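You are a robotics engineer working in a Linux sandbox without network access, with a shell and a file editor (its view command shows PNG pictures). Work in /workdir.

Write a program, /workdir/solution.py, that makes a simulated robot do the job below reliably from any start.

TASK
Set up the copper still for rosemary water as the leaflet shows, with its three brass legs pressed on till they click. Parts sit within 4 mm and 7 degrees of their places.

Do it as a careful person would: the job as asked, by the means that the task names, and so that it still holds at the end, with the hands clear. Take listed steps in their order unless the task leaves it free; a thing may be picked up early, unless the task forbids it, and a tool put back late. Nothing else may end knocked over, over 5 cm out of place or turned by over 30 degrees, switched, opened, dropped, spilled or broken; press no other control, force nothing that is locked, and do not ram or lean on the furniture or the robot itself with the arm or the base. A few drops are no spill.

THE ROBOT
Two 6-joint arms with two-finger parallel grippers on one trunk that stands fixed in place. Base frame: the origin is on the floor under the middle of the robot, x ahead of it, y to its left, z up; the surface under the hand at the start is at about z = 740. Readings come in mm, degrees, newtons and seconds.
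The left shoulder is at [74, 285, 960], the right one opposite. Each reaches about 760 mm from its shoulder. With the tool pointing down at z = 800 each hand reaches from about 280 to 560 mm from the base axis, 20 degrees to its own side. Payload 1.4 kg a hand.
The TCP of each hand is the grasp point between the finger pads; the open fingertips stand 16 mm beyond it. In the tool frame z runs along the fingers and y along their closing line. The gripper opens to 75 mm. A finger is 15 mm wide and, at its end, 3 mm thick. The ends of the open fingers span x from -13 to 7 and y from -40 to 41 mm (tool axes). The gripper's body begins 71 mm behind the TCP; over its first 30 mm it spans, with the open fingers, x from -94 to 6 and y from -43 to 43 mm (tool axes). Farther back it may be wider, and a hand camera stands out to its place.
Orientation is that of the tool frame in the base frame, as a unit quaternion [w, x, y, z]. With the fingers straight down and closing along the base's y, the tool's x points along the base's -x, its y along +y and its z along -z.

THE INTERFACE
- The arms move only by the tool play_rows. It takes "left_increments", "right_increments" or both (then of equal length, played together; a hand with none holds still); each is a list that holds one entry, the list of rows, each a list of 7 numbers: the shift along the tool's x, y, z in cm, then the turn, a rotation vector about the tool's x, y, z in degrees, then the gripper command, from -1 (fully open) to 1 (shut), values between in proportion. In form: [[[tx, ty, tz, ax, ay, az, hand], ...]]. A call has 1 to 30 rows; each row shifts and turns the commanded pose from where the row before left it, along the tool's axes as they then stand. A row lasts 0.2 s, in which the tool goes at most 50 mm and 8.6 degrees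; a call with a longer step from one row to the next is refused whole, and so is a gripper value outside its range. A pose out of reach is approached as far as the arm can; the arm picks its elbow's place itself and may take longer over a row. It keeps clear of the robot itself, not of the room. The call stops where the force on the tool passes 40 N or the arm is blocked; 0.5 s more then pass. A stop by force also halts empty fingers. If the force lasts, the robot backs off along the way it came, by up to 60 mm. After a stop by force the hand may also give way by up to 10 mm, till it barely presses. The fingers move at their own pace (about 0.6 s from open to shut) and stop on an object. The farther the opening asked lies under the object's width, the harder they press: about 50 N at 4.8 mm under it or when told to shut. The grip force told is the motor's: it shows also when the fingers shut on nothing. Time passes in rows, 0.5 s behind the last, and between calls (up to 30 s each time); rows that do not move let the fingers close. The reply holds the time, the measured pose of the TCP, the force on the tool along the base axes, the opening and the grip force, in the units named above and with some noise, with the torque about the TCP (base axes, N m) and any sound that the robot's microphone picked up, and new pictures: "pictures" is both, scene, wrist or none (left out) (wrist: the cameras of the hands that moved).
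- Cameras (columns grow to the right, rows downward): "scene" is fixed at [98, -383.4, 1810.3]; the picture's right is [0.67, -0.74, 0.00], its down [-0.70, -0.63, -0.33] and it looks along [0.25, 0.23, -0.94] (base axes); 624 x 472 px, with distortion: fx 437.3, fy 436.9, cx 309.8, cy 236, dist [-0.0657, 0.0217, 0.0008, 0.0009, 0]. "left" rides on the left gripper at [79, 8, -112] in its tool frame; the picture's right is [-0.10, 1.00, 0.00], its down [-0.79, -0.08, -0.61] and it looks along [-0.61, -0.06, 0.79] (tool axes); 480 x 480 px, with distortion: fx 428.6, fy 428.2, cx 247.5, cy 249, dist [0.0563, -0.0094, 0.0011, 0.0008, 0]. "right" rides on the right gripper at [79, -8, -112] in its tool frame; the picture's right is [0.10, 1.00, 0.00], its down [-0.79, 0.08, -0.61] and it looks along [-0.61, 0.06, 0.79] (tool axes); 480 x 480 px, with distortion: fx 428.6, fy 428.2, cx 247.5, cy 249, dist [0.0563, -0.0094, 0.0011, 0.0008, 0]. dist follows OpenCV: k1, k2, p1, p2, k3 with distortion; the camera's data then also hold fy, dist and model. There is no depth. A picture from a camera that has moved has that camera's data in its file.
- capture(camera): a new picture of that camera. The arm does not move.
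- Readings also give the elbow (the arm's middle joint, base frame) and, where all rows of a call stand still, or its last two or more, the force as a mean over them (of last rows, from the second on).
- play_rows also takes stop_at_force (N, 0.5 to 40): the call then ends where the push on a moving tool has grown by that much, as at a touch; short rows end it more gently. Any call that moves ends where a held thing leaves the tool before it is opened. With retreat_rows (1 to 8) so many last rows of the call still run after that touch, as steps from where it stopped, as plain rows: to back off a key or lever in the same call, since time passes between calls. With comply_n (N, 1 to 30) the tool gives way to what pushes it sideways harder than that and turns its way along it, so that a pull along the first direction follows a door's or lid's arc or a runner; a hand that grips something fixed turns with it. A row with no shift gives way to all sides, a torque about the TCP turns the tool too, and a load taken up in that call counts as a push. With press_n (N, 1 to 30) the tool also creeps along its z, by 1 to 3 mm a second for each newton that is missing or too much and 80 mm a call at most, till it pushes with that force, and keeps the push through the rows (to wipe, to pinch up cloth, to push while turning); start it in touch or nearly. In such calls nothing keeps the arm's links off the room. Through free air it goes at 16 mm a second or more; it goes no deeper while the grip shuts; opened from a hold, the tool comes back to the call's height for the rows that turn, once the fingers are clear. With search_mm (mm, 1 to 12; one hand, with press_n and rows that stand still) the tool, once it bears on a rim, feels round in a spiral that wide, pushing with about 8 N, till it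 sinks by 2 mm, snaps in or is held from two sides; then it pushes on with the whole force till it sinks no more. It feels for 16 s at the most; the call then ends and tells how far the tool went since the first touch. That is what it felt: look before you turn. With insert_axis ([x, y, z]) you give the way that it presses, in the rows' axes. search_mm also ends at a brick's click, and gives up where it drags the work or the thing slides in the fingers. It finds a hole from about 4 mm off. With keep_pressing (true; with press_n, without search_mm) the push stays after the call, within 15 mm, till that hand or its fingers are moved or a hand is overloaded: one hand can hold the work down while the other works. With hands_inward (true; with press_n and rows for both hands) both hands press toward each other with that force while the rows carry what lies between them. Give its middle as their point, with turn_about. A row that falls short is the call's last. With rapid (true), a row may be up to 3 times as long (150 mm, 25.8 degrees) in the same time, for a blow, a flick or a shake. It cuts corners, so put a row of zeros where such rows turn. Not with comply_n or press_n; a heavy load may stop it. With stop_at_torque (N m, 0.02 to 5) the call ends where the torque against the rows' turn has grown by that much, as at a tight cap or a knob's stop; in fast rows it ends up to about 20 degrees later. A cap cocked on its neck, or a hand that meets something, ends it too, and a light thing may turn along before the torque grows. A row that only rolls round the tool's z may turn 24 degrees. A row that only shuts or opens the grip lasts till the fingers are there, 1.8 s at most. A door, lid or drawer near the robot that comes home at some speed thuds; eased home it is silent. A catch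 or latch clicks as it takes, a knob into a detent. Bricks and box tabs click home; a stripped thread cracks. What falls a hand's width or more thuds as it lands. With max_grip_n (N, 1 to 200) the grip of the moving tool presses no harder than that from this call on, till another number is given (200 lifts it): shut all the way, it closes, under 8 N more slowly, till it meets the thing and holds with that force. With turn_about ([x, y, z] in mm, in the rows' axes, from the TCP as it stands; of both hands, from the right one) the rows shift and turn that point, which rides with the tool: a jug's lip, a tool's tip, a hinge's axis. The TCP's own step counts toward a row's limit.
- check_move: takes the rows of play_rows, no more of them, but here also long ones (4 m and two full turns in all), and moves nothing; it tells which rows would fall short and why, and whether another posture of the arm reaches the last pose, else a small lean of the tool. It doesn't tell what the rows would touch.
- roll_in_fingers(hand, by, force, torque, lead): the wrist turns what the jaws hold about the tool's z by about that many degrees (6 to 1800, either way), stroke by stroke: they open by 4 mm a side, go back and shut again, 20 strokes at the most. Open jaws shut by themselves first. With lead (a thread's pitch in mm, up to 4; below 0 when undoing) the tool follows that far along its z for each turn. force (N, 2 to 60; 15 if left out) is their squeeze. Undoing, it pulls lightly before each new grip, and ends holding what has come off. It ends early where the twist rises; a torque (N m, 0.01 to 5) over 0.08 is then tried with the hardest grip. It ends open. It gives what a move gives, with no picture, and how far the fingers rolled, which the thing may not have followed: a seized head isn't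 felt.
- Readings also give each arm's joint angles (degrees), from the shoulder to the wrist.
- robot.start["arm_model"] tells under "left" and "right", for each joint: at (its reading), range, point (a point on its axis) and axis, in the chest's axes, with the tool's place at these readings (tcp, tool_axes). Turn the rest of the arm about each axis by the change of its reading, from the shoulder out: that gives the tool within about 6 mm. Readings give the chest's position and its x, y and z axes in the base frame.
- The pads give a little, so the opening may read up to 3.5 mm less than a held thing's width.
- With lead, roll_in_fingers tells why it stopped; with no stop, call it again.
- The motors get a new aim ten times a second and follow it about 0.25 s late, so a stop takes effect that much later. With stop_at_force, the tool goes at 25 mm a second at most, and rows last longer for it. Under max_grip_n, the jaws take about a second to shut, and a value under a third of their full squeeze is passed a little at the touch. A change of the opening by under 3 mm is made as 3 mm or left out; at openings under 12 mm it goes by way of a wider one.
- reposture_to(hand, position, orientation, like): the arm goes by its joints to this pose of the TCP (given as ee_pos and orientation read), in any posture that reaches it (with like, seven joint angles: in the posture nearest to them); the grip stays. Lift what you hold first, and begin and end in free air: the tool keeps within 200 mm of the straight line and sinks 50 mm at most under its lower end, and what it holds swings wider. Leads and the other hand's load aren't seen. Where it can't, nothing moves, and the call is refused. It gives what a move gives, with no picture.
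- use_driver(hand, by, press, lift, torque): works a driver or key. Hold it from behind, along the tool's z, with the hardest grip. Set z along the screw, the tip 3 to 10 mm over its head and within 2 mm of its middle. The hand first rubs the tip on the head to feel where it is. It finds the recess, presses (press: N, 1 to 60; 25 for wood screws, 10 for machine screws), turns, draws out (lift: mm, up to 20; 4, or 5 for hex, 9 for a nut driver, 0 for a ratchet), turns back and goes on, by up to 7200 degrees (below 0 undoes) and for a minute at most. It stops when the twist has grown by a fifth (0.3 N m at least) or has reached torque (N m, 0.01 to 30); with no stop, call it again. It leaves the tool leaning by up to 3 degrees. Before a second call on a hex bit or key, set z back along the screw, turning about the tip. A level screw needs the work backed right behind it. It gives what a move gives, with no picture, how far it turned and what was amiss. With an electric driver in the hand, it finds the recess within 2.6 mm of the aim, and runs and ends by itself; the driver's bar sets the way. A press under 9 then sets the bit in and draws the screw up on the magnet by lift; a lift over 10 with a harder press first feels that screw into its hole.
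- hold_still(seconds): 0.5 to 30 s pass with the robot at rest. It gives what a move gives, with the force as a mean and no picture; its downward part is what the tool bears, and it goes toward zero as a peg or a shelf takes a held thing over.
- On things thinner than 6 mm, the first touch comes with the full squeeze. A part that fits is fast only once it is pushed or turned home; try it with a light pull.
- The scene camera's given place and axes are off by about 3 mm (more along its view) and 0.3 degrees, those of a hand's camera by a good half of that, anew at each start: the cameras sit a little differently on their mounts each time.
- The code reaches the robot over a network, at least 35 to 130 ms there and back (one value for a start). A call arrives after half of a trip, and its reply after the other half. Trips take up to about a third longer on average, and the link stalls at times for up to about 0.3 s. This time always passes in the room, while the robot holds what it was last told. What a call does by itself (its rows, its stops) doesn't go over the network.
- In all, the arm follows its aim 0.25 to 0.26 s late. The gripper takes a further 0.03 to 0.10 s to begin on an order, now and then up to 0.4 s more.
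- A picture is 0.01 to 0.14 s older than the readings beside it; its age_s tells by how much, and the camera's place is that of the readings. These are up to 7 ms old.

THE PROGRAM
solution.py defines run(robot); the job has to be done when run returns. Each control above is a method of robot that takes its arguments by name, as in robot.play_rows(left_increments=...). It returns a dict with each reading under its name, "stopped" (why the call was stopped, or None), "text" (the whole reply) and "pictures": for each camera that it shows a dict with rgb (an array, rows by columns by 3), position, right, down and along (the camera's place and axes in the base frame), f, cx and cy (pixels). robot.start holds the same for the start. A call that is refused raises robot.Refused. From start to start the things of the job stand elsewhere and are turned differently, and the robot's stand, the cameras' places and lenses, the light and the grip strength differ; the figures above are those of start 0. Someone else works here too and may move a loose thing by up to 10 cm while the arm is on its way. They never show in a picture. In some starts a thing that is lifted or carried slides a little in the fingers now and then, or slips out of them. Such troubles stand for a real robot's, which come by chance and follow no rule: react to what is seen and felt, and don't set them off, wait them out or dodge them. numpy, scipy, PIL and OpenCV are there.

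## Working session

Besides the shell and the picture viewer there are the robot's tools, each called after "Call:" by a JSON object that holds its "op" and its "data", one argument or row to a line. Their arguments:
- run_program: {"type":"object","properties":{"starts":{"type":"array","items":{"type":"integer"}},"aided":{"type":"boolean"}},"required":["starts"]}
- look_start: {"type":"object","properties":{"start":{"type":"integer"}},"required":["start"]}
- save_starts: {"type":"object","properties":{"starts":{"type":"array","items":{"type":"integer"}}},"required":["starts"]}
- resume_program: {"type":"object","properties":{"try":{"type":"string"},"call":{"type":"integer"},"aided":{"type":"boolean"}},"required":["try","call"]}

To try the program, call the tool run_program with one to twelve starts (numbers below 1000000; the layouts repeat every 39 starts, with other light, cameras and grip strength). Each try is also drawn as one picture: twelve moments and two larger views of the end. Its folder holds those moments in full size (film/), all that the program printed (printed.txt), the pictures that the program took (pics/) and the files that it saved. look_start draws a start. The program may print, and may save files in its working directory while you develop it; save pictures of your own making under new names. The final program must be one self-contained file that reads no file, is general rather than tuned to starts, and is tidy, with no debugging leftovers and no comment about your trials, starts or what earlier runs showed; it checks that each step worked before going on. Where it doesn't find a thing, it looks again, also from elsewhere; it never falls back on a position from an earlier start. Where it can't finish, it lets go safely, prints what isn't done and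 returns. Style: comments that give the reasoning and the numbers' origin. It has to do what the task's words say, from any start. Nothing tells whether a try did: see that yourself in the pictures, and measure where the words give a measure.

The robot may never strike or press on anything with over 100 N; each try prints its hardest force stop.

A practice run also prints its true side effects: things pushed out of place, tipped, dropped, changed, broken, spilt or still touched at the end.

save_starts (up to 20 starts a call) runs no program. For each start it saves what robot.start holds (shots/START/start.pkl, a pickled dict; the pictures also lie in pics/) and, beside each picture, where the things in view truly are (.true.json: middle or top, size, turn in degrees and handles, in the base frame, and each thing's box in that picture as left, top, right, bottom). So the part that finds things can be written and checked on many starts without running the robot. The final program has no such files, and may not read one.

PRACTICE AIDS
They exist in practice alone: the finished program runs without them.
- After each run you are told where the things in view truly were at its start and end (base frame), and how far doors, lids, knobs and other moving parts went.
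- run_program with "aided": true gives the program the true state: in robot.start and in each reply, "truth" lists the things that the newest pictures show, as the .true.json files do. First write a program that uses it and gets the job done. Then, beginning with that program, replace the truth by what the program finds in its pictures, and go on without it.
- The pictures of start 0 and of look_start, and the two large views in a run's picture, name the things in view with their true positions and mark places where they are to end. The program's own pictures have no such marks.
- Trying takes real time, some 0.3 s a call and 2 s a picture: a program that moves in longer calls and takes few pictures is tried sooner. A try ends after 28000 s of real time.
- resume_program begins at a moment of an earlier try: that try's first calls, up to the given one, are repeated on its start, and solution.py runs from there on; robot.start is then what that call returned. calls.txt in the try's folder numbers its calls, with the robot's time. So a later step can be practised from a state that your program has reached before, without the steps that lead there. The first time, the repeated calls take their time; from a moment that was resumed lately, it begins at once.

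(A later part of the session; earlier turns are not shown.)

```bash
cd /workdir && cat src/i_survey.py
```

```text
# ----------------------------------------------------------------------------------------------
# Finding things: the plinth, then by it the arms' errors, then the board, then the parts.
# ----------------------------------------------------------------------------------------------
def overlapping(a, b):
    """Whether two (kind, pose) would be the same object."""
    centres = [apply(T, kind.shape.centre) for kind, T in (a, b)]
    return norm((centres[0] - centres[1])[:2]) < 0.6 * (a[0].shape.high[1] + b[0].shape.high[1]) + 4


class Surveyor(Planner):
    def view(self, arm, target, wish=lambda sight, q: 0):
        """Look down at a point from high enough to pass over whatever is not known yet."""
        self.park(self.other(arm))
        choices = self.viewpoint(arm, target, (290, 340, 400, 470), (40, 50, 60, 70, 80), lambda sight, q: (
            wish(sight, q) + 3 * (1 - sight[:, 2]) + abs(q[:, 5]) / 100), (self.plinth,))
        if not self.visit(arm, choices):
            return []
        picture = arm.picture()
        if self.plinth:
            self.look(arm, self.plinth, picture=picture)
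        return [View(picture, arm.camera.pose, self.fixed() * bool(self.board) + self.other(arm).body())]

    def find_plinth(self):
        """It stands level on the board, which fixes the room's height and upright for the filter."""
        self.things, self.plinth = [], None
        plinth = Thing(self.belief, PLINTH, np.eye(4), np.zeros(6))
        for (x, y), arm in itertools.product(((480, -40), (400, -120), (560, 60), (560, -160), (400, 120)), self.arms):
            for view in self.view(arm, np.r_[self.random.normal((x, y), 15), BOARD_TOP]):
                view.include([(TABLE_SHAPE, on(300, 0, BOARD_TOP))])
                fits = []
                for _, T in sorted(view.guesses(PLINTH, lambda point: BOARD_TOP), key=lambda guess: -guess[0])[:6]:
                    plinth.reset(None, T, [20, 20, 0.3, 0.1, 0.1, 5])
                    sighting = self.sight(arm, view.picture, plinth)
                    # With one ring alone in view, it would fit as well turned half round that ring.
                    rings = apply(sighting.pose, np.array([BIG_RING, SMALL_RING])[:, :3, 3])
                    if sighting.quality > 0.62 and view.picture.clear(view.picture.project(rings)).all():
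                        fits.append((sighting, T))
                if fits:
                    sighting, T = max(fits, key=lambda fit: fit[0].quality)
                    plinth.reset(None, T, [300, 300, 0.3, 0.1, 0.1, 50])    # the guess came from this same picture
                    self.accept(arm, plinth, sighting)
                    self.things, self.plinth, self.placed["plinth"] = [plinth], plinth, plinth
                    return
        raise Trouble("the plinth is not to be seen")

    def calibrate(self, arm):
        """Six sightings of the plinth, from postures as unlike as may be, pin the arm's errors down."""
        postures, views, missed = [arm.joints], [], 0
        for attempt in range(20):
            self.park(self.other(arm))
            choices = self.viewpoint(
                arm, self.plinth.middle, (290, 350, 420), (35, 50, 65, 80), spins=(-35, 0, 35), without=(self.plinth,),
                wish=lambda sight, q: -norm((q[:, None] - postures) * [1.5, 1, 1, 1, 1, 0.7]).min(1) / 25 * (attempt > 0))
            if not self.visit(arm, choices):
                break
            postures.append(arm.joints)
            picture = arm.picture()
            sighting = self.sight(arm, picture, self.plinth)
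            if sighting.quality > 0.6 and sighting.surprise < 50:
                self.accept(arm, self.plinth, sighting)
                views, missed = views + [View(picture, arm.camera.pose, self.other(arm).body())], 0
            elif (missed := missed + 1) % 3 == 0:       # an earlier fit was wrong, or the plinth was moved
                self.belief.cov[arm.slots, arm.slots] += Arm.SPREADS.ravel() ** 2
                self.find_plinth()
                postures, views = [arm.joints], []
            if len(views) == 6:
                return views[2:]
        raise Trouble(f"the {arm.side} hand's camera does not make out the plinth")

    def find_board(self, views):
        """The rectangle of the board's size that holds the most of its colour; it lies square to the robot."""
        for arm, sign in zip(self.arms[::-1], (-1, 1)):
            for ahead in (-130, 20):
                views += self.view(arm, self.plinth.middle + [ahead, 380 * sign, 0])
        x, y = np.arange(100, 800, 4), np.arange(-700, 700, 4)
        points = np.stack(grid(x, y, [BOARD_TOP]), 1)
        votes, counts = np.zeros((2, len(points)))
        for view in views:
            at = apply(inv(view.camera), points)
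            uv = view.picture.project(at)
            seen = view.picture.clear(uv) & (at[:, 2] > 50) & (norm(at) < 700)
            mat, table = (view.picture.likeness(np.full(len(uv), material), uv) for material in (MAT, TABLE))
            votes, counts = votes + seen * (mat - table), counts + seen
        size = (BOARD.shape.high[1::-1] / 2).round().astype(int) + 1
        total = cv2.blur((votes / np.maximum(counts, 1)).reshape(len(x), len(y)), tuple(size), borderType=0)
        T = pose(p=points[total.argmax()] - 8 * Z)
        self.board = self.add(BOARD, T, [0.5, 0.5, 0.1, 0.02, 0.02, 0.1])
        cov = np.diag([8, 8, 0.3, 0.1, 0.1, 1.5]) ** 2
        self.board.local = agree(views, BOARD, T, [(PLINTH.shape, self.plinth.pose), (TABLE_SHAPE, T)], cov)[1]
        for view in views:
            view.include(self.fixed())
        return views

    def cover(self, views, near, reach, aside):
        """More views, until they show all of the table within `reach` of a point."""
        cells = apply(self.board.pose, np.stack(grid(np.arange(-190, 290, 24), np.arange(-528, 529, 24), [35]), 1))
        cells = cells[(distance_to(self.fixed(), cells, 10) > 5) & (norm((cells - near)[:, :2]) < reach)]
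        more = []
        while True:
            for view in views + more:
                cells = cells[~view.shows(cells)]
            if not len(cells):
                return more
            arm = self.arms[not np.any(cells[:, 1] > 0)]
            own = cells[(cells[:, 1] > 0) == (arm.side == "left")]
            crowd = norm(own[:, None] - own) < 110
            target = own[crowd[crowd.sum(1).argmax()]].mean(0)
            target = own[norm(own - target).argmin()]
            toward = direction(heading(arm.parent.pose[:3, 3] - target) + aside, 55)
            more += self.view(arm, target, lambda sight, q: angle(sight, toward) / 15 * bool(aside))
            cells = cells[norm(cells - target) > 40]

    def identify(self, kinds, views):
        """Add the things of these kinds that the views show, after one more look at each from another side."""
        def choose(finds, least):
            chosen, wanted = [], list(kinds)
            for quality, kind, T in sorted(finds, key=lambda find: -find[0]):
                taken = chosen + [(t.kind, t.pose) for t in self.loose()]
                if quality > least and kind in wanted and not any(overlapping((kind, T), other) for other in taken):
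                    chosen.append((kind, T))
                    wanted.remove(kind)
            return chosen

        finds = [(quality, kind, T) for kind in dict.fromkeys(kinds) for quality, T in search(views, kind, self.floor_at)]
        likely = choose(finds, 0.3)
        for kind, T in sorted(likely, key=lambda find: find[1][1, 3]):
            target, others = apply(T, kind.shape.centre), [(k.shape, U) for k, U in likely if U is not T]
            known = [unit(view.camera[:3, 3] - target) for view in views if view.shows(target[None])[0]] or [Z]
            views += self.view(self.arms[bool(target[1] < 0)], target, lambda sight, q: (
                2 * np.isfinite(trace([(shape, shifted(U, -target)) for shape, U in others], sight)[0])
                - np.minimum(angle(sight[:, None], np.array(known)).min(1), 40) / 12))
        finds = [(kind, *agree(views[::-1], kind, T, [(k.shape, U) for k, U in likely if not overlapping((kind, T), (k, U))]))
                 for quality, kind, T in finds if quality > 0.25]
        sure = choose([(quality, kind, T) for kind, quality, T in finds], 0.38)
        for kind, T in sure:
            self.add(kind, T, np.zeros(6)).doubt([2, 2, 1.5, 3, 3, kind.folds], pose(p=kind.shape.centre))
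            kinds.remove(kind)
            for view in views:
                view.include([(kind.shape, T)])
        return bool(sure)

    def locate(self, kinds, near, views=()):
        """Search for things: round a point, then all over the table, then again from either side."""
        for arm in self.arms:
            self.park(arm)
        views, self.keep_out = list(views), [(UNSEEN, np.eye(4))]
        try:
            for reach, aside in ((140, 0), (2000, 0), (2000, 50), (2000, -50))[len(kinds) > 2:]:
                if kinds:
                    views = views[-30:] + self.cover([] if aside else views, near, reach, aside)
                while kinds and self.identify(kinds, views):    # each thing found makes its neighbours plainer
                    pass
        finally:
            self.keep_out = []

    def confirm(self, things):
        """Look at things from up to three sides. Gives those that were not found."""
        missing = [thing for thing in things if not thing.fast]
        for thing in things:
            sides = [Z]
            while thing in missing and len(sides) < 4:
                arms = sorted(self.arms, key=lambda arm: norm(arm.parent.pose[:3, 3] - thing.middle))
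                arm = next((arm for arm in arms if not arm.held), arms[0])
                self.park(self.other(arm))
                if not self.visit(arm, self.viewpoint(
                        arm, thing.middle, (240, 300, 380), (20, 35, 50, 65, 80), without=(thing,),
                        wish=lambda sight, q: -np.minimum(angle(sight[:, None], np.array(sides)).min(1), 45) / 15)):
                    break
                sides.append(unit(arm.camera.pose[:3, 3] - thing.middle))
                found = self.look(arm, *dict.fromkeys([self.plinth, *missing]))
                missing = [other for other in missing if not found.get(other)]
        return missing

    def follow_plinth(self):
        """It has been shifted, with all that is on it."""
        self.plinth.doubt([50, 50, 0, 0, 0, 15])
        self.keep_out = [(UNSEEN, on(0, 0, 160))]
        try:
            for arm, aside in itertools.product(self.arms, (0, 80, -80)):
                if self.view(arm, self.plinth.middle + aside * Y) and self.belief.relation(self.plinth, self.board)[1][0, 0] < 25:
                    return
        finally:
            self.keep_out = []
        raise Trouble("the plinth is not to be seen")

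    def survey(self):
        self.keep_out = [(UNSEEN, np.eye(4))]
        self.find_plinth()
        views = self.find_board([view for arm in self.arms for view in self.calibrate(arm)])
        self.locate([step.kind for step in STEPS], self.plinth.middle, views)
```

```bash
cd /workdir && cat src/j_build.py
```

```text
# ----------------------------------------------------------------------------------------------
# The job
# ----------------------------------------------------------------------------------------------
class Lost(Trouble):
    def __init__(self, *things):
        super().__init__(f"the {things[0].kind.name} is not where it was")
        self.things = things


class Builder(Surveyor):
    def bearers(self, step):
        """What is worth sighting to know a seat: the plinth, then what rests on it."""
        return list(dict.fromkeys([self.plinth] + [self.placed[name] for name, _, _ in step.mates]))

    def seat(self, step):
        """The upright pose that brings the part's points nearest to their mates."""
        there = np.array([apply(self.placed[name].pose, point) for name, point, _ in step.mates])
        own = np.array([point for _, _, point in step.mates], float)
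        a, b = ((points - points.mean(0)) @ [1, 1j, 0] for points in (own, there))
        R = about(Z, np.angle(np.vdot(a, b), deg=True))
        return pose(R, there.mean(0) - R @ own.mean(0))

    def off_seat(self, thing, step):
        """How far (mm) a thing is beside and above its seat, and how far (degrees) it is tilted."""
        shift = thing.pose[:3, 3] - self.seat(step)[:3, 3]
        return norm(shift[:2]), shift[2], angle(thing.pose[:3, 2], Z)

    def fetch(self, arm, thing, grasp, turn, rise):
        def tool(back=0):
            return thing.pose @ grasp.tools[turn] @ on(0, 0, -back)

        # A first look from well away: someone may have moved it, or put something else in the way.
        self.park(self.other(arm))
        ready = arm.solve(tool(STANDOFF))
        self.visit(arm, self.viewpoint(arm, thing.middle, (240, 290), (35, 50, 65, 80), without=(thing,),
                                       wish=lambda sight, q: norm(q - ready) / 25))
        near = [other for other in self.loose() if norm(other.middle - thing.middle) < 150]
        found = self.look(arm, self.plinth, *near)
        if doubtful := [other for other in near if found.get(other) is False and other not in self.vouched]:
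            raise Lost(*doubtful)
        if not np.isfinite(self.effort(arm, tool()[None], grasp.loose, 30, (thing,))[0]):
            raise Trouble(f"the {thing.kind.name} lies otherwise than it seemed")
        arm.grip(self.widest(arm, arm.solve(np.stack([tool(), tool(20), tool(STANDOFF)])), grasp, (thing,)))
        self.travel(arm, arm.solve(tool(STANDOFF)))
        if not self.look(arm, thing).get(thing, found.get(thing)):      # the platform may hide it from here
            raise Lost(thing)
        try:
            # Joints that hardly turn on the way in stay a little off; a new approach allows for that.
            lead = np.zeros(3)
            for attempt in range(4):
                arm.glide(shifted(tool(25), lead))
                arm.glide(shifted(tool(), lead), 4)
                if self.look(arm, thing).get(thing) is False:
                    raise Lost(thing)
                miss = tool()[:3, 3] - arm.pose[:3, 3]
                trace_("reach", miss)
                if norm(miss) < 2 + 0.4 * attempt:
                    break
                lead += 0.5 * miss
            else:
                raise Trouble(f"the fingers do not get round the {thing.kind.name}")
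            arm.grip(0, thing.kind.squeeze)
            if not -4.5 < arm.width - grasp.width < 3:
                raise Trouble(f"the fingers shut to {arm.width:.0f} mm on the {thing.kind.name}")
        except Trouble:
            arm.grip(max(arm.opening, grasp.loose))
            arm.glide(arm.pose @ on(0, 0, -STANDOFF))
            raise
        self.take(arm, thing, grasp, turn)
        arm.glide(shifted(arm.pose, rise * Z), 4)
        self.check_hold(arm)
        self.look(arm, thing)

    def take(self, arm, thing, grasp, turn):
        """The pads have centred what they hold between them, and set its axis along their faces."""
        middle = apply(TURNS[turn], [0, grasp.offset, grasp.middle])
        local = inv(arm.pose) @ thing.pose
        R = swing(local[:3, 2], local[:3, 2] * [1, 0, 1]) @ local[:3, :3]
        local = pose(R, apply(local, middle) * [1, 0, 1] - R @ middle)
        thing.home = thing.pose
        thing.reset(arm, local, [1.2, 0.7, 1.2, 2, 3, 2], pose(R.T, middle))
        arm.load(thing, grasp)

    def check_hold(self, arm):
        if arm.width < 2.5:
            raise Trouble(f"the {arm.held.kind.name} slipped out")
        arm.held.doubt([0.5, 0.5, 0.8, 1, 1, 0.3 * arm.held.kind.folds], pose(p=arm.grasp.middle * Z))

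    def release(self, arm, bearers):
        thing, away = arm.held, arm.pose @ on(0, 0, -STANDOFF)
        arm.grip(self.widest(arm, np.array([arm.joints, arm.solve(away)]), arm.grasp, (thing,)))
        arm.load(None)
        thing.attach(bearers[-1])
        thing.doubt([1, 1, 1, 2, 2, thing.kind.folds / 2])
        arm.glide(arm.pose @ on(0, 0, -STANDOFF), 4)
        if not self.look(arm, *[t for t in bearers if t is not self.board], thing).get(thing) and self.confirm([thing]):
            raise Lost(thing)

    def set_down(self, arm, spot):
        thing = arm.held
        self.travel(arm, arm.solve(shifted(spot, 30 * Z) @ inv(thing.local)))
        self.check_hold(arm)
        self.look(arm, thing)
        arm.glide(shifted(spot, -2 * Z) @ inv(thing.local), 3, False)
        self.release(arm, [self.board])

    def put_aside(self, arm):
        """Put the held part back where it was, or on a free spot."""
        thing = arm.held
        spots = np.concatenate([spot @ TURNS for spot in self.spots(thing)] + [thing.home[None]])
        costs = self.effort(arm, spots @ inv(thing.local), arm.grasp.loose, 30, (thing,))
        if not np.isfinite(costs.min()):
            raise NoWay(f"there is no room for the {thing.kind.name}")
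        self.set_down(arm, spots[costs.argmin()])

    def assist(self, arm, step, target, sides):
        """Bring the other hand's camera to see a fit from low down, and from a side not seen from yet."""
        helper, things = self.other(arm), (arm.held, *self.bearers(step))
        helper.grip(Arm.OPEN)
        choices = self.viewpoint(helper, target, (200, 250, 310, 380), (12, 22, 34, 48), without=things, wish=lambda sight, q: (
            2 * np.sum((sight[:, :2] @ np.array(sides).T) ** 2, 1) + 2 * sight[:, 2]))
        if self.visit(helper, choices):
            sides.append(unit((helper.camera.pose[:3, 3] - target)[:2]))
            return True
        return False

    def insert(self, arm, step):
        thing, helper, bearers = arm.held, self.other(arm), self.bearers(step)
        if step.clicks and self.sits(thing, step) and self.press(arm):
            return
        turns = TURNS[::len(TURNS) // thing.kind.folds if thing.kind.folds else 1]
        costs = self.effort(arm, self.seat(step) @ turns @ inv(thing.local), arm.grasp.loose, step.rise, (thing,))
        if not np.isfinite(costs.min()):
            raise NoWay(f"the {step.name} cannot be seated as it is held")

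        def at(height, lead=0):
            return shifted(self.seat(step) @ turns[costs.argmin()], height * Z + aside + lead)

        def watch(*eyes):
            self.check_hold(arm)
            for eye in eyes or (arm, helper)[:len(sides)]:
                for other, found in self.look(eye, *bearers, thing).items():
                    misses[other] = 0 if found else misses.get(other, 0) + 1
            if gone := [other for other in misses if misses[other] >= 4]:
                raise Lost(*gone)

        aside, misses = np.zeros(3), {}
        self.travel(arm, arm.solve(at(step.rise + 12) @ inv(thing.local)))
        arm.plumb(at(step.rise), UPRIGHT)
        watch(arm)
        target = at(step.rise - 12)[:3, 3]
        sides = [unit((arm.camera.pose[:3, 3] - target)[:2])]
        self.keep_out = [piece for back in (0, STANDOFF)
                         for piece in arm.body(arm.solve(at(0) @ inv(thing.local) @ on(0, 0, -back)))]
        try:
            for _ in range(2):
                if self.assist(arm, step, target, sides):
                    watch(helper)
        finally:
            self.keep_out = []

        hover, lead = step.depth + 3, np.zeros(3)
        for attempt in range(6):
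            # After two misses, try round about: some holes are out of sight.
            aside = 0.5 * np.sqrt(max(attempt - 1, 0)) * direction(self.random.uniform(0, 360))
            for rehearsal in range(4):
                if arm.fit(arm.joints, at(hover), UPRIGHT)[1] > 0.6:
                    arm.plumb(at(step.rise), UPRIGHT, 5)
                    arm.trim(at(hover))
                arm.plumb(at(hover + 15), UPRIGHT, 5)
                # A joint that would hardly turn on the way down would only jerk: it stays too.
                turning = abs(arm.fit(arm.joints, at(0), UPRIGHT)[0] - arm.joints)[UPRIGHT]
                free = [j for j, change in zip(UPRIGHT, turning) if change > 0.8 or change > turning.min()]
                arm.plumb(at(hover, lead), free, learn=rehearsal + attempt == 0)
                miss = (at(hover) - thing.pose)[:3, 3] * [1, 1, 0]
                outward = direction(heading(at(0)[:3, 3] - arm.parent.pose[:3, 3]))
                lead += (0.8 if rehearsal + attempt else 0.4) * outward * (outward @ miss)
                watch()
                trace_("hover", step.name, miss, outward @ miss, arm.fit(arm.joints, at(hover), UPRIGHT)[1], self.off_seat(thing, step), free)
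                if arm.fit(arm.joints, at(hover), UPRIGHT)[1] < 0.7 + 0.15 * rehearsal and abs(outward @ miss) < 1.5:
                    break
            else:
                continue
            arm.plumb(at(hover + 15), free, 5)
            # First only into the mouth: should it stand on the rim, the push stays light.
            for height in (step.depth - 8, -2) if step.depth > 8 else (-2,):
                arm.plumb(at(height, lead), free, learn=False)
                for nudge in range(3):
                    trace_("down", height, (thing.pose - at(0))[:3, 3], self.off_seat(thing, step), arm.force)
                    if self.off_seat(thing, step)[1] < max(height, 0) + 3 or nudge == 2:
                        break
                    # The joints' friction keeps a chamfer from guiding the part: lead it to the middle.
                    watch()
                    miss = (at(0) - thing.pose)[:3, 3] * [1, 1, 0]
                    arm.plumb(at(height, 0.5 * miss), [0] + UPRIGHT, 2, False)
                if self.off_seat(thing, step)[1] > max(height, 0) + 3.5:
                    break
            watch()
            _, height, tilt = self.off_seat(thing, step)
            trace_("seen", (thing.pose - at(0))[:3, 3], self.off_seat(thing, step))
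            if height < step.depth - 3 and self.press(arm) if step.clicks else height < 2.5 and tilt < 5:
                return
            arm.plumb(at(step.rise), UPRIGHT, 5, False)
            for bearer in bearers[1:]:      # the touch may have shifted it within its play
                bearer.doubt([0.3, 0.3, 0, 0.2, 0.2, 0])
            watch()
        raise Trouble(f"the {step.name} does not go in")

    def press(self, arm):
        """Push a leg down, harder each time, until it is heard to click; that takes about 15 N."""
        for force in (19, 23, 27):
            if not arm.clicks:
                with contextlib.suppress(Trouble):
                    arm.push(-force * Z)
                trace_("press", force, arm.clicks)
        return arm.clicks > 0

    def sits(self, thing, step):
        """At this height it can only be in its fit, which leaves it a millimetre; the rest is the sight's error."""
        beside, height, tilt = self.off_seat(thing, step)
        return beside < 5 and abs(height) < 3 and tilt < 6

    def tick_off(self, thing, step):
        """The part sits. What lies under it is built in now, and is never to be pulled at again."""
        upright = pose(swing(thing.pose[:3, 2], Z) @ thing.pose[:3, :3], self.seat(step)[:3, 3])
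        thing.attach(self.bearers(step)[-1])
        if step.clicks:
            thing.reset(self.plinth, inv(self.plinth.pose) @ upright, [0.2, 0.2, 0.2, 0.3, 0.3, 0])
        thing.expect(upright, [0.6, 0.6, 1, 0.6, 0.6, 999])
        for other in self.placed.values():
            if other.kind.grips and np.all(abs(apply(inv(thing.pose), other.middle)[:2]) < thing.shape.high[:2]):
                other.fast = True
        self.placed[step.name] = thing

    def perform(self, step, shunned):
        """One leg of a part's way to its seat."""
        loose = [thing for thing in self.loose() if thing.kind is step.kind]
        arm = next((arm for arm in self.arms if arm.held), None)
        for thing in loose:
            if thing.parent not in self.arms and self.sits(thing, step) and not step.clicks:
                return self.tick_off(thing, step)
        if arm is None:
            if not loose:
                self.locate([step.kind], self.plinth.middle)
                raise Trouble(f"the {step.name} was missing")
            plans = []
            for thing in loose:
                with contextlib.suppress(NoWay):
                    plans.append((*self.plan(thing, self.seat(step), step.rise, shunned), thing))
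            if not plans:
                raise NoWay(f"no hand can bring the {step.name} to its place")
            _, arm, grasp, turn, spot, thing = min(plans, key=lambda plan: plan[0])
            shunned.append((arm, grasp))
            trace_("plan", step.name, _, arm.side, grasp.pitch, grasp.width, turn, spot is not None, thing.middle)
            # What stands at the seat has to come out of it; but a leg there may be fast, and is only pressed.
            rise = 30 if self.off_seat(thing, step)[0] > 30 else step.rise * (not self.sits(thing, step))
            self.fetch(arm, thing, grasp, turn, rise)
            if spot is not None:
                return self.set_down(arm, spot)
        thing = arm.held
        if thing.kind is not step.kind:
            return self.put_aside(arm)
        try:
            self.insert(arm, step)
        except Trouble as trouble:
            beside, height, _ = self.off_seat(thing, step)
            if beside < 20 and height < step.rise - 5 and arm.width > 2.5:
                arm.glide(shifted(arm.pose, (step.rise - height) * Z), 4)
            if isinstance(trouble, NoWay):
                self.put_aside(arm)
            raise
        if step.clicks:     # it is one piece with the plinth now, whatever happens next
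            thing.fast, self.placed[step.name] = True, thing
        self.release(arm, self.bearers(step))
        trace_("released", step.name, self.off_seat(thing, step))
        if not (thing.fast or self.sits(thing, step)):
            raise Lost(thing)
        self.tick_off(thing, step)

    def recover(self, step, doubtful):
        """Find out where things stand now."""
        doubtful, lost = list(doubtful), []
        for arm in self.arms:
            if thing := arm.held:
                arm.send(inverse(arm.aim)[None].repeat(6, 0))       # the fingers need a second to shut on nothing
                if arm.width > 2.5:
                    if thing in doubtful:
                        doubtful.remove(thing)
                        thing.doubt([8, 8, 8, 15, 15, 5 * thing.kind.folds], pose(p=arm.grasp.middle * Z))
                    continue
                arm.load(None)
                arm.grip(arm.width + 20)
                # It has dropped: into its seat if it was over that, else anywhere, and may have hit others.
                doubtful += [other for other in self.things
                             if other.kind.grips and norm((other.middle - thing.middle)[:2]) < 150]
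                if thing.kind is step.kind and self.off_seat(thing, step)[0] < 15:
                    thing.reset(None, self.seat(step), [3, 3, 2, 4, 4, thing.kind.folds])
                else:
                    thing.attach(self.board)
                    self.things.remove(thing)
                    lost.append(thing)
        doubtful = [thing for thing in dict.fromkeys(doubtful) if thing in self.things]
        # A placed part that is in doubt counts as loose, until it is seen to sit.
        self.placed = {name: thing for name, thing in self.placed.items()
                       if thing.fast or thing is self.plinth or thing not in doubtful}
        for thing in self.confirm(doubtful):
            if thing is self.plinth:
                self.follow_plinth()
            else:
                self.things.remove(thing)
                lost.append(thing)
        self.vouched = doubtful
        if lost and not any(arm.held for arm in self.arms):
            self.locate([thing.kind for thing in lost], lost[0].middle)

    def undone(self):
        return [step for step in STEPS if step.name not in self.placed]

    def build(self):
        """The steps in order; after any trouble, see how things stand and go on from there."""
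        self.plinth or self.survey()
        self.vouched, shunned, tries = [], {step: [] for step in STEPS}, dict.fromkeys(STEPS, 0)
        while self.undone() and tries[step := self.undone()[0]] < TRIES:
            tries[step] += 1
            try:
                self.perform(step, shunned[step])
            except Trouble as trouble:
                trace_("TROUBLE", trouble)
                with contextlib.suppress(Trouble):
                    self.recover(step, trouble.things)

    def finish(self):
        """Put down whatever is still held, and take the hands away."""
        for arm in self.arms:
            with contextlib.suppress(Trouble):
                if arm.held:
                    self.put_aside(arm)
        for arm in self.arms:
            with contextlib.suppress(Trouble):
                self.park(arm)


TRIES = 8
```

```bash
cd /workdir && cat src/c_parts.py src/d_search.py
```

```text
# ----------------------------------------------------------------------------------------------
# The kit. Each part's frame has its origin under its middle and z up as it sits in the still.
# Overall sizes are the kit's; the profiles were fitted to close pictures of the parts.
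# ----------------------------------------------------------------------------------------------
class Kind:
    """grips: zones for the pads, best first: lowest and highest z, width, distance from the axis.
    folds: in how many turns about z it looks alike (0: round). lies: its axis' tilts when lying."""

    def __init__(self, name, pieces, grips=(), folds=0, lies=(), squeeze=30, stands=True):
        self.name, self.shape, self.grips = name, Shape(*pieces), grips
        self.folds, self.lies, self.squeeze, self.stands = folds, lies, squeeze, stands

    def attitudes(self):
        """The turns in which it may rest, close enough together for its edges to take over."""
        step = min(20, 1200 / self.shape.radius)
        yaws = [np.arange(0, 360 / self.folds, step) if self.folds else [0]] + [
            np.arange(0, 360, step) if tilt < 180 else [0] for tilt in self.lies]
        return np.concatenate([about(Z, yaw) @ about(X, tilt) for yaw, tilt in zip(yaws, (0, *self.lies))])

    def rest(self, T):
        """Of the tilts at which it may rest, the nearest to that of a pose."""
        return min((0, *self.lies), key=lambda tilt: abs(angle(T[:3, 2], Z) - tilt))

    def lowest(self, R):
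        return (self.shape.corners @ R[2]).min()


def on(x, y=0.0, z=0.0):
    return pose(p=(x, y, z))


def gloom(radius, low, high):
    """Fills a deep hollow, where nothing has its own colour or can be made out."""
    return Lathe((0, low, OTHER), (radius, low), (radius, high), (0, high), plain=True, trust=0)


TABLE_TOP, BOARD_TOP = 740, 748
BIG_RING, SMALL_RING = on(-68, 0, 20), on(66, 0, 20)
PINS = [pose(p=46 * direction(a)) for a in (0, 120, 240)]
ARCH = np.array([(-67, 0, 20), (-67, 0, 34), (-65.3, 0, 40.5), (-60.5, 0, 45.3), (-54, 0, 47)])
ARCH = np.r_[ARCH, ARCH[::-1] * [-1, 1, 1]]

PLINTH = Kind("plinth", [
    Box((-135, -64.8, 0), (135, 64.8, 19.8), WOOD, 2.8),
    Lathe((45.5, 0, WOOD), (45.5, 7, STEEL), (42.4, 7), (41.1, 4, WOOD), (41.1, 0), at=BIG_RING),
    Lathe((21.5, 0, WOOD), (21.5, 7, STEEL), (18.9, 7), (17.9, 4.8, WOOD), (17.9, 0), at=SMALL_RING),
    *[Lathe((3.5, 0, WOOD), (3.5, 10.4, STEEL), (2.9, 12), (0, 12), at=SMALL_RING @ pin) for pin in PINS]], folds=1)
HOLDERS = Shape(*[Lathe((outer, 8, MAT), (outer, top), (inner, top), (inner, 8), at=on(x, y), trust=0.3)
                  for x, y, inner, outer, top in ((-105, 67, 4.5, 8.5, 20), (-105, -67, 4.5, 8.5, 20),
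                                                  (-110, -265, 6, 11, 20), (-100, -340, 3.5, 8.5, 21),
                                                  (0, -350, 5, 10, 27))])
BOARD = Kind("board", [Box((-160, -400, 0), (160, 400, 8), MAT, 1.5), *HOLDERS.lathes], folds=1)
BOILER = Kind("boiler", [Lathe(
    (0, 0, COPPER), (39.2, 0), (40.1, 1), (40.1, 7.2), (42, 12), (44.8, 17), (46.4, 22), (46.7, 28), (45.3, 34),
    (42.5, 40), (36.5, 46), (25.1, 54), (25.1, 70), (23, 70), (22.3, 53), (43, 28), (38, 3), (0, 3))],
    [(57, 70, 50, 0)], squeeze=40)
BOTTLE = Kind("bottle", [Lathe(
    (0, 0, BLUE), (15.6, 0), (16.8, 1.2), (16.8, 33.6), (9, 41.2), (9, 54), (6, 54), (6, 42), (0, 42))],
    [(43.5, 54, 18, 0), (15, 33, 34, 0)], lies=(90,))
SEAL = Kind("seal", [Lathe((25.7, 0, RED), (29, 0), (29, 11), (22, 11), (22, 8), (25.7, 8), (25.7, 0))],
            [(5, 11, 8, 25)], squeeze=15)
CONE = Kind("drip cone", [Lathe(
    (0, 0, WHITE), (4.2, 0), (5.2, 1), (5.2, 11), (7.8, 11), (14.3, 22), (15.9, 27), (15.9, 33), (13.8, 33),
    (11.5, 23), (2.5, 13), (0, 13))], [(23, 33, 32, 0)], lies=(69, 180), squeeze=20, stands=False)
COLUMN = Kind("column", [Lathe(
    (17.4, 0, BRASS), (20, 0), (21.2, 1.2), (21.2, 12, COPPER), (25, 12), (25, 24.2), (25.8, 25.4), (25, 26.6),
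    (25, 42.3), (25.8, 43.5), (25, 44.7), (25, 62), (22.9, 62), (22.3, 12, BRASS), (17.4, 12), (17.4, 0)),
    gloom(22, 14, 50)],
    [(42, 62, 50, 0), (24, 44, 50, 0)], lies=(90, 180))
BASKET = Kind("herb basket", [Lathe(
    (0, 0, MIRROR), (19.4, 0), (20.6, 1.2), (20.6, 28.4, STEEL), (18.1, 28.4), (18.1, 22, HERB), (3, 22, OTHER),
    (3, 48.8, BLACK), (6, 48.8), (6, 63), (4.8, 64), (0, 64))], [(52, 64, 12, 0), (8, 28, 41, 0)], lies=(90, 112))
DOME = Kind("dome", [Lathe(
    (0, 44, COPPER), (17.5, 12, BRASS), (17.5, 0), (20, 0), (21.2, 1.2), (21.2, 12, COPPER), (25.2, 12), (27.2, 17),
    (28.8, 23), (28.2, 29), (25.8, 35), (21.3, 40), (11, 45), (8.6, 47.5), (8, 50, BRASS), (8, 62), (6.3, 62),
    (4.6, 60, COPPER), (4.6, 52), (0, 52))], [(51, 62, 16, 0), (16, 34, 58, 0)], lies=(125, 72))
LEG = Kind("leg", [Lathe(
    (0, 13, BRASS), (4.2, 13), (4.2, 1.5), (5.5, 0), (7, 0), (7, 92), (4, 92), (4, 99), (2.2, 101), (0, 101))],
    [(70, 92, 14, 0)], lies=(90,), squeeze=60)
CRADLE = Kind("cradle", [
    Lathe((8.2, 0, BLACK), (40.4, 0), (40.4, 5), (34.5, 5), (34.5, 17), (31.9, 17), (30.6, 15), (30.6, 5), (8.2, 5),
          (8.2, 0)),
    *[Lathe((4.8, 0, BLACK), (9, 0), (9, 7), (4.8, 7), (4.8, 0), at=pin) for pin in PINS]],
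    [(9, 17, 69, 0), (10, 17, 5, 32)], folds=3)
COOLER = Kind("cooler", [Lathe(
    (4.6, 0, COPPER), (28.4, 0), (29.6, 1.2), (29.6, 56), (30.7, 58), (29.7, 60), (26.7, 60), (26.7, 3), (4.6, 3),
    (4.6, 0))], [(40, 60, 60, 0), (22, 42, 60, 0)], lies=(90, 180))
COIL = Kind("coil", [
    Lathe((0, 0, COPPER), (3.1, 0), (4.1, 1), (4.1, 18, BRASS), (14.1, 18), (14.1, 23.2), (0, 23.2)),
    Lathe((14, 25.5, COPPER), (19.8, 25.5), (21.8, 29.5), (21.8, 64), (19.8, 68), (14, 68), (14, 25.5), plain=True, trust=0.15),
    Lathe((4.9, 66, COPPER), (4.9, 79.7, BRASS), (8, 79.7), (8, 93), (6.3, 93), (4.5, 91, COPPER), (4.5, 83), (0, 83))],
    [(80, 93, 16, 0), (38, 60, 44, 0)], lies=(90,), stands=False)
PIPE = Kind("pipe", [
    *[rod(a, b, 5.3, COPPER) for a, b in zip(ARCH, ARCH[1:])],
    Lathe((7, 49, BRASS), (7, 68), (4.6, 68), (3.2, 66.5, COPPER), (3.2, 57), (0, 57)),
    *[Lathe((0, 0, BRASS), (2.5, 0), (3.8, 1.5), (3.8, 10.8), (7.4, 10.8), (7.4, 19.8), (0, 19.8), at=on(x))
      for x in (-67, 67)]], [(55, 68, 14, 0)], folds=2, lies=(90,), squeeze=40, stands=False)
THERMOMETER = Kind("thermometer", [Lathe(
    (0, 0, MIRROR), (2.3, 0), (2.3, 13.7), (5.9, 13.7), (5.9, 18.3, STEEL), (15, 18.3, MIRROR), (15, 28.5),
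    (13.4, 30, WHITE), (0, 30))],
    [(19.5, 30, 30, 0)], lies=(90, 40, 180), squeeze=20, stands=False)

# What stands round the board, from the middle of its underside: table, wall, shelves, a cloth, and
# the wedge that the leaning leaflet stays within however it is turned.
TABLE_SHAPE = Shape(Box((-215, -665, -30), (640, 550, 0), TABLE), rod((385, -550, 0), (385, -550, 75), 125, OTHER))
AROUND = Shape(Box((-900, -900, 0), (900, -660, 900)), Box((150, 590, 0), (900, 900, 250)),
               Hull([(x, y, z) for x, z in ((182, 0), (335, 270), (600, 0), (600, 270)) for y in (-290, 240)], OTHER),
               rod((600, 0, 0), (600, 0, 1), 1, OTHER))
# The robot's own platform and mast, in the base frame.
STAND = Shape(Box((-120, -452, 793), (166, 452, 861)), rod((0, 0, 860), (0, 0, 1500), 45, OTHER),
              *[rod((60, y, 860), (60, y, 1000), 58, OTHER) for y in (-300, 300)])
# Until the table has been seen, the hands keep above the tallest part and over the near half.
UNSEEN = Shape(Box((168, -900, 700), (900, 900, 860)), rod((168, 0, 700), (168, 0, 701), 1, OTHER))
FAR_HALF = Shape(Box((530, -900, 700), (900, 900, 1020)), Box((0, -900, 700), (900, -600, 1500)), rod((530, 0, 700), (530, 0, 701), 1, OTHER))


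class Step:
    """A part and its seat. Each mate names what bears it, a point of that, and the part's point
    that comes to lie there. It slides `depth` mm into its fit, and is lowered `drop` mm in all."""

    def __init__(self, name, kind, mates, depth, drop=0, clicks=False):
        self.name, self.kind, self.mates, self.depth, self.clicks = name, kind, mates, depth, clicks
        self.rise = max(depth, drop) + 18


FOOT = (0, 0, 0)
# The leaflet's steps 2 to 13; its first is the plinth, which stands ready.
STEPS = [
    Step("boiler", BOILER, [("plinth", BIG_RING[:3, 3], FOOT)], 7),
    Step("bottle", BOTTLE, [("plinth", SMALL_RING[:3, 3], FOOT)], 7, 12),
    Step("lower seal", SEAL, [("boiler", (0, 0, 62), FOOT)], 8),
    Step("drip cone", CONE, [("bottle", (0, 0, 43), FOOT)], 11),
    Step("column", COLUMN, [("lower seal", (0, 0, -1), FOOT)], 12),
    Step("herb basket", BASKET, [("column", (0, 0, 15), FOOT)], 47),
    Step("upper seal", SEAL, [("column", (0, 0, 54), FOOT)], 8, 22),
    Step("dome", DOME, [("upper seal", (0, 0, -1), FOOT)], 12, 23),
    *[Step(f"leg {i + 1}", LEG, [("plinth", (SMALL_RING @ pin)[:3, 3], FOOT)], 12, clicks=True)
      for i, pin in enumerate(PINS)],
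    Step("cradle", CRADLE, [(f"leg {i + 1}", (0, 0, 92), pin[:3, 3]) for i, pin in enumerate(PINS)], 9),
    Step("cooler", COOLER, [("cradle", (0, 0, 5), FOOT)], 12),
    Step("coil", COIL, [("cooler", (0, 0, 4), (0, 0, 18))], 18, 75),
    Step("pipe", PIPE, [("dome", (0, 0, 62), (-67, 0, 10.8)), ("coil", (0, 0, 93), (67, 0, 10.8))], 11),
    Step("thermometer", THERMOMETER, [("pipe", (0, 0, 68), (0, 0, 13.7))], 14)]


# ----------------------------------------------------------------------------------------------
# Searching: colour tells where a thing may be and how it may lie, then its edges decide.
# ----------------------------------------------------------------------------------------------
class View:
    """A picture with its camera's pose, and what every third pixel should show."""
    UV = np.stack(grid(np.arange(1.0, 480, 3), np.arange(1.0, 480, 3))[::-1], 1)
    SIDE = 160

    def __init__(self, picture, camera, scene):
        self.picture, self.camera, self.others = picture, camera, []
        self.rays, self.open = picture.rays(self.UV).astype(np.float32), picture.clear(self.UV)
        self.distance, self.material = np.full(len(self.UV), np.inf), np.full(len(self.UV), OTHER)
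        self.include(scene)

    def include(self, scene):
        scene = [(shape, inv(self.camera) @ T) for shape, T in scene]
        distance, material, _ = trace(scene, self.rays)
        self.material = np.where(distance < self.distance, material, self.material)
        self.distance, self.others = np.minimum(distance, self.distance), self.others + scene

    def evidence(self):
        """For each material and pixel, by how much it fits better than what should be there."""
        likeness = likeness_table()[:, self.picture.bin[1::3, 1::3].ravel()]
        floor = np.where(self.material <= TABLE, likeness[:WOOD].max(0), likeness[self.material, np.arange(len(self.UV))])
        weight = self.open * np.where(self.material <= WOOD, 1, 0.6 * (self.material < OTHER))     # parts are less plain
        return ((likeness - floor) * weight).reshape(-1, self.SIDE, self.SIDE)

    def shows(self, points):
        """Whether a small thing at each point would be in plain view."""
        at = apply(inv(self.camera), points)
        uv = self.picture.project(at)
        u, v = np.clip(uv // 3, 0, self.SIDE - 1).astype(int).T
        free = self.picture.clear(uv[:, None] + 20 * direction(np.arange(0, 360, 60))[:, :2]).all(1)
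        return free & (at[:, 2] > 50) & (norm(at) < np.minimum(self.distance[v * self.SIDE + u] + 20, 540))

    def resting(self, kind, R, uv, floor_at):
        """The pose in which a thing, turned by R, rests with its middle at a pixel."""
        eye, ray = self.camera[:3, 3], self.camera[:3, :3] @ self.picture.rays(np.asarray(uv, float))
        middle, height = eye + ray * (BOARD_TOP - eye[2]) / ray[2], R[2] @ kind.shape.centre - kind.lowest(R)
        for _ in range(2):
            middle = eye + ray * (floor_at(middle) + height - eye[2]) / ray[2]
        return pose(R, middle - R @ kind.shape.centre)

    def guesses(self, kind, floor_at):
        """(overlap, pose) for the likeliest attitudes at each patch of the kind's colours."""
        evidence, shape, attitudes = self.evidence(), kind.shape, kind.attitudes()
        own = [m for m in {*shape.material, *(hull.material for hull in shape.hulls)} if m < MIRROR]
        patches = np.maximum(evidence[own].max(0), 0)
        if np.sum(patches > 0.5) < 12:
            return
        scale = self.picture.focal[0] / 3 * shape.radius        # coarse pixels, times the distance
        smooth = cv2.GaussianBlur(patches ** 2, (0, 0), 0.4 * scale / np.median(self.distance[patches.ravel() > 0.5]))
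        peaks = np.flatnonzero((smooth == cv2.dilate(smooth, np.ones((9, 9)))) & (smooth > 0.05))
        for peak in peaks[np.argsort(-smooth.ravel()[peaks])[:5]]:
            if (self.camera[2, :3] @ self.rays[peak]) > -0.25:
                continue
            found = []
            for R in attitudes:
                T = inv(self.camera) @ self.resting(kind, R, self.UV[peak], floor_at)
                radius = scale / apply(T, shape.centre)[2]
                around = np.stack(grid(*[np.unique(np.linspace(-1.2, 1.2, 25) * radius // 1)] * 2), 1)
                shifts = np.stack(grid(*[np.unique(np.linspace(-0.6, 0.6, 13) * radius // 1)] * 2), 1)
                around = around[norm(around) < 1.2 * radius]
                distance, material, _ = trace([(shape, T)], self.picture.rays(self.UV[peak] + 3 * around))
                inside = distance < np.inf
                u, v = np.clip(self.UV[peak] // 3 + around[:, None] + shifts, 0, self.SIDE - 1).astype(int).T
                gain = evidence[material[inside], v[:, inside], u[:, inside]].sum(1)
                gain = (gain - 0.6 * patches[v[:, ~inside], u[:, ~inside]].sum(1)) / max(inside.sum(), 1)
                found.append((gain.max(), R, self.UV[peak] + 3 * shifts[gain.argmax()]))
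            for gain, R, uv in best_of_each(found, lambda find: kind.rest(find[1]), 3):
                if gain > 0.08:
                    yield gain, self.resting(kind, R, uv, floor_at)


def best_of_each(items, group, count):
    """Of items that begin with their score, the best few of each group, the best first."""
    chosen = []
    for item in sorted(items, key=lambda item: -item[0]):
        if sum(group(other) == group(item) for other in chosen) < count:
            chosen.append(item)
    return chosen


def rest_covariance(kind, T):
    """Of a pose that rests on the floor, or with one side on the board's edge (by up to 17 degrees)."""
    reach = 0.1 * kind.shape.radius
    A = adjoint(pose(T[:3, :3].T, kind.shape.centre)) * [reach, reach, 2.5, 7, 7, 7]
    return A @ A.T


def agree(views, kind, T, others=(), cov=None):
    """Fit a pose to all views that show it. Gives the mean quality, and the pose."""
    A = adjoint(pose(p=kind.shape.centre)) * [1.5, 1.5, 1.5, 0.3, 0.3, 0.3]        # each camera's own error
    qualities, weights, noise, cov = [0], [12], A @ A.T, rest_covariance(kind, T) if cov is None else cov
    for view in views:
        middle = apply(inv(view.camera) @ T, kind.shape.centre)
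        if middle[2] + kind.shape.radius < 100 or norm(middle[:2]) > 0.8 * middle[2] + kind.shape.radius:
            continue
        seen = Sighting(view.picture, kind.shape, inv(view.camera) @ T, cov + noise,
                        view.others + [(shape, inv(view.camera) @ U) for shape, U in others])
        if seen.visible:
            qualities.append(seen.quality)
            weights.append(len(seen.outline))
        if seen.quality > 0.3:
            T = stepped(T, cov @ np.linalg.solve(cov + noise, seen.step))
            H = np.linalg.solve(np.eye(6) + seen.information @ noise, seen.information)
            cov = np.linalg.inv(np.linalg.inv(cov) + H)
    # A bowl looks much alike from all sides, so tilts at which it could not rest count against a fit.
    askew = abs(angle(T[:3, 2], Z) - kind.rest(T))
    return np.average(qualities, weights=weights) * np.interp(askew, (5, 18, 35), (1, 0.95, 0.75)), T


def search(views, kind, floor_at):
    """(quality, pose) of the few places where a thing of this kind fits best."""
    # One attitude looks much like another in colour, so each way of resting gets its share of the fits.
    guesses = [(gain, T, view) for view in views for gain, T in view.guesses(kind, floor_at)]
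    fits = [(*agree([view], kind, T), view) for _, T, view in best_of_each(guesses, lambda guess: kind.rest(guess[1]), 12)]
    distinct = []
    for quality, T, view in sorted(fits, key=lambda fit: -fit[0]):
        if quality > 0.2 and not any(norm(apply(T, kind.shape.centre) - apply(U, kind.shape.centre)) < 10
                                     and angle(T[:3, 2], U[:3, 2]) < 25 for _, U, _ in distinct):
            distinct.append((quality, T, view))
    return [agree([first] + [view for view in views if view is not first], kind, T)
            for quality, T, first in best_of_each(distinct, lambda fit: kind.rest(fit[1]), 3)
            if quality > 0.6 * distinct[0][0]]
```

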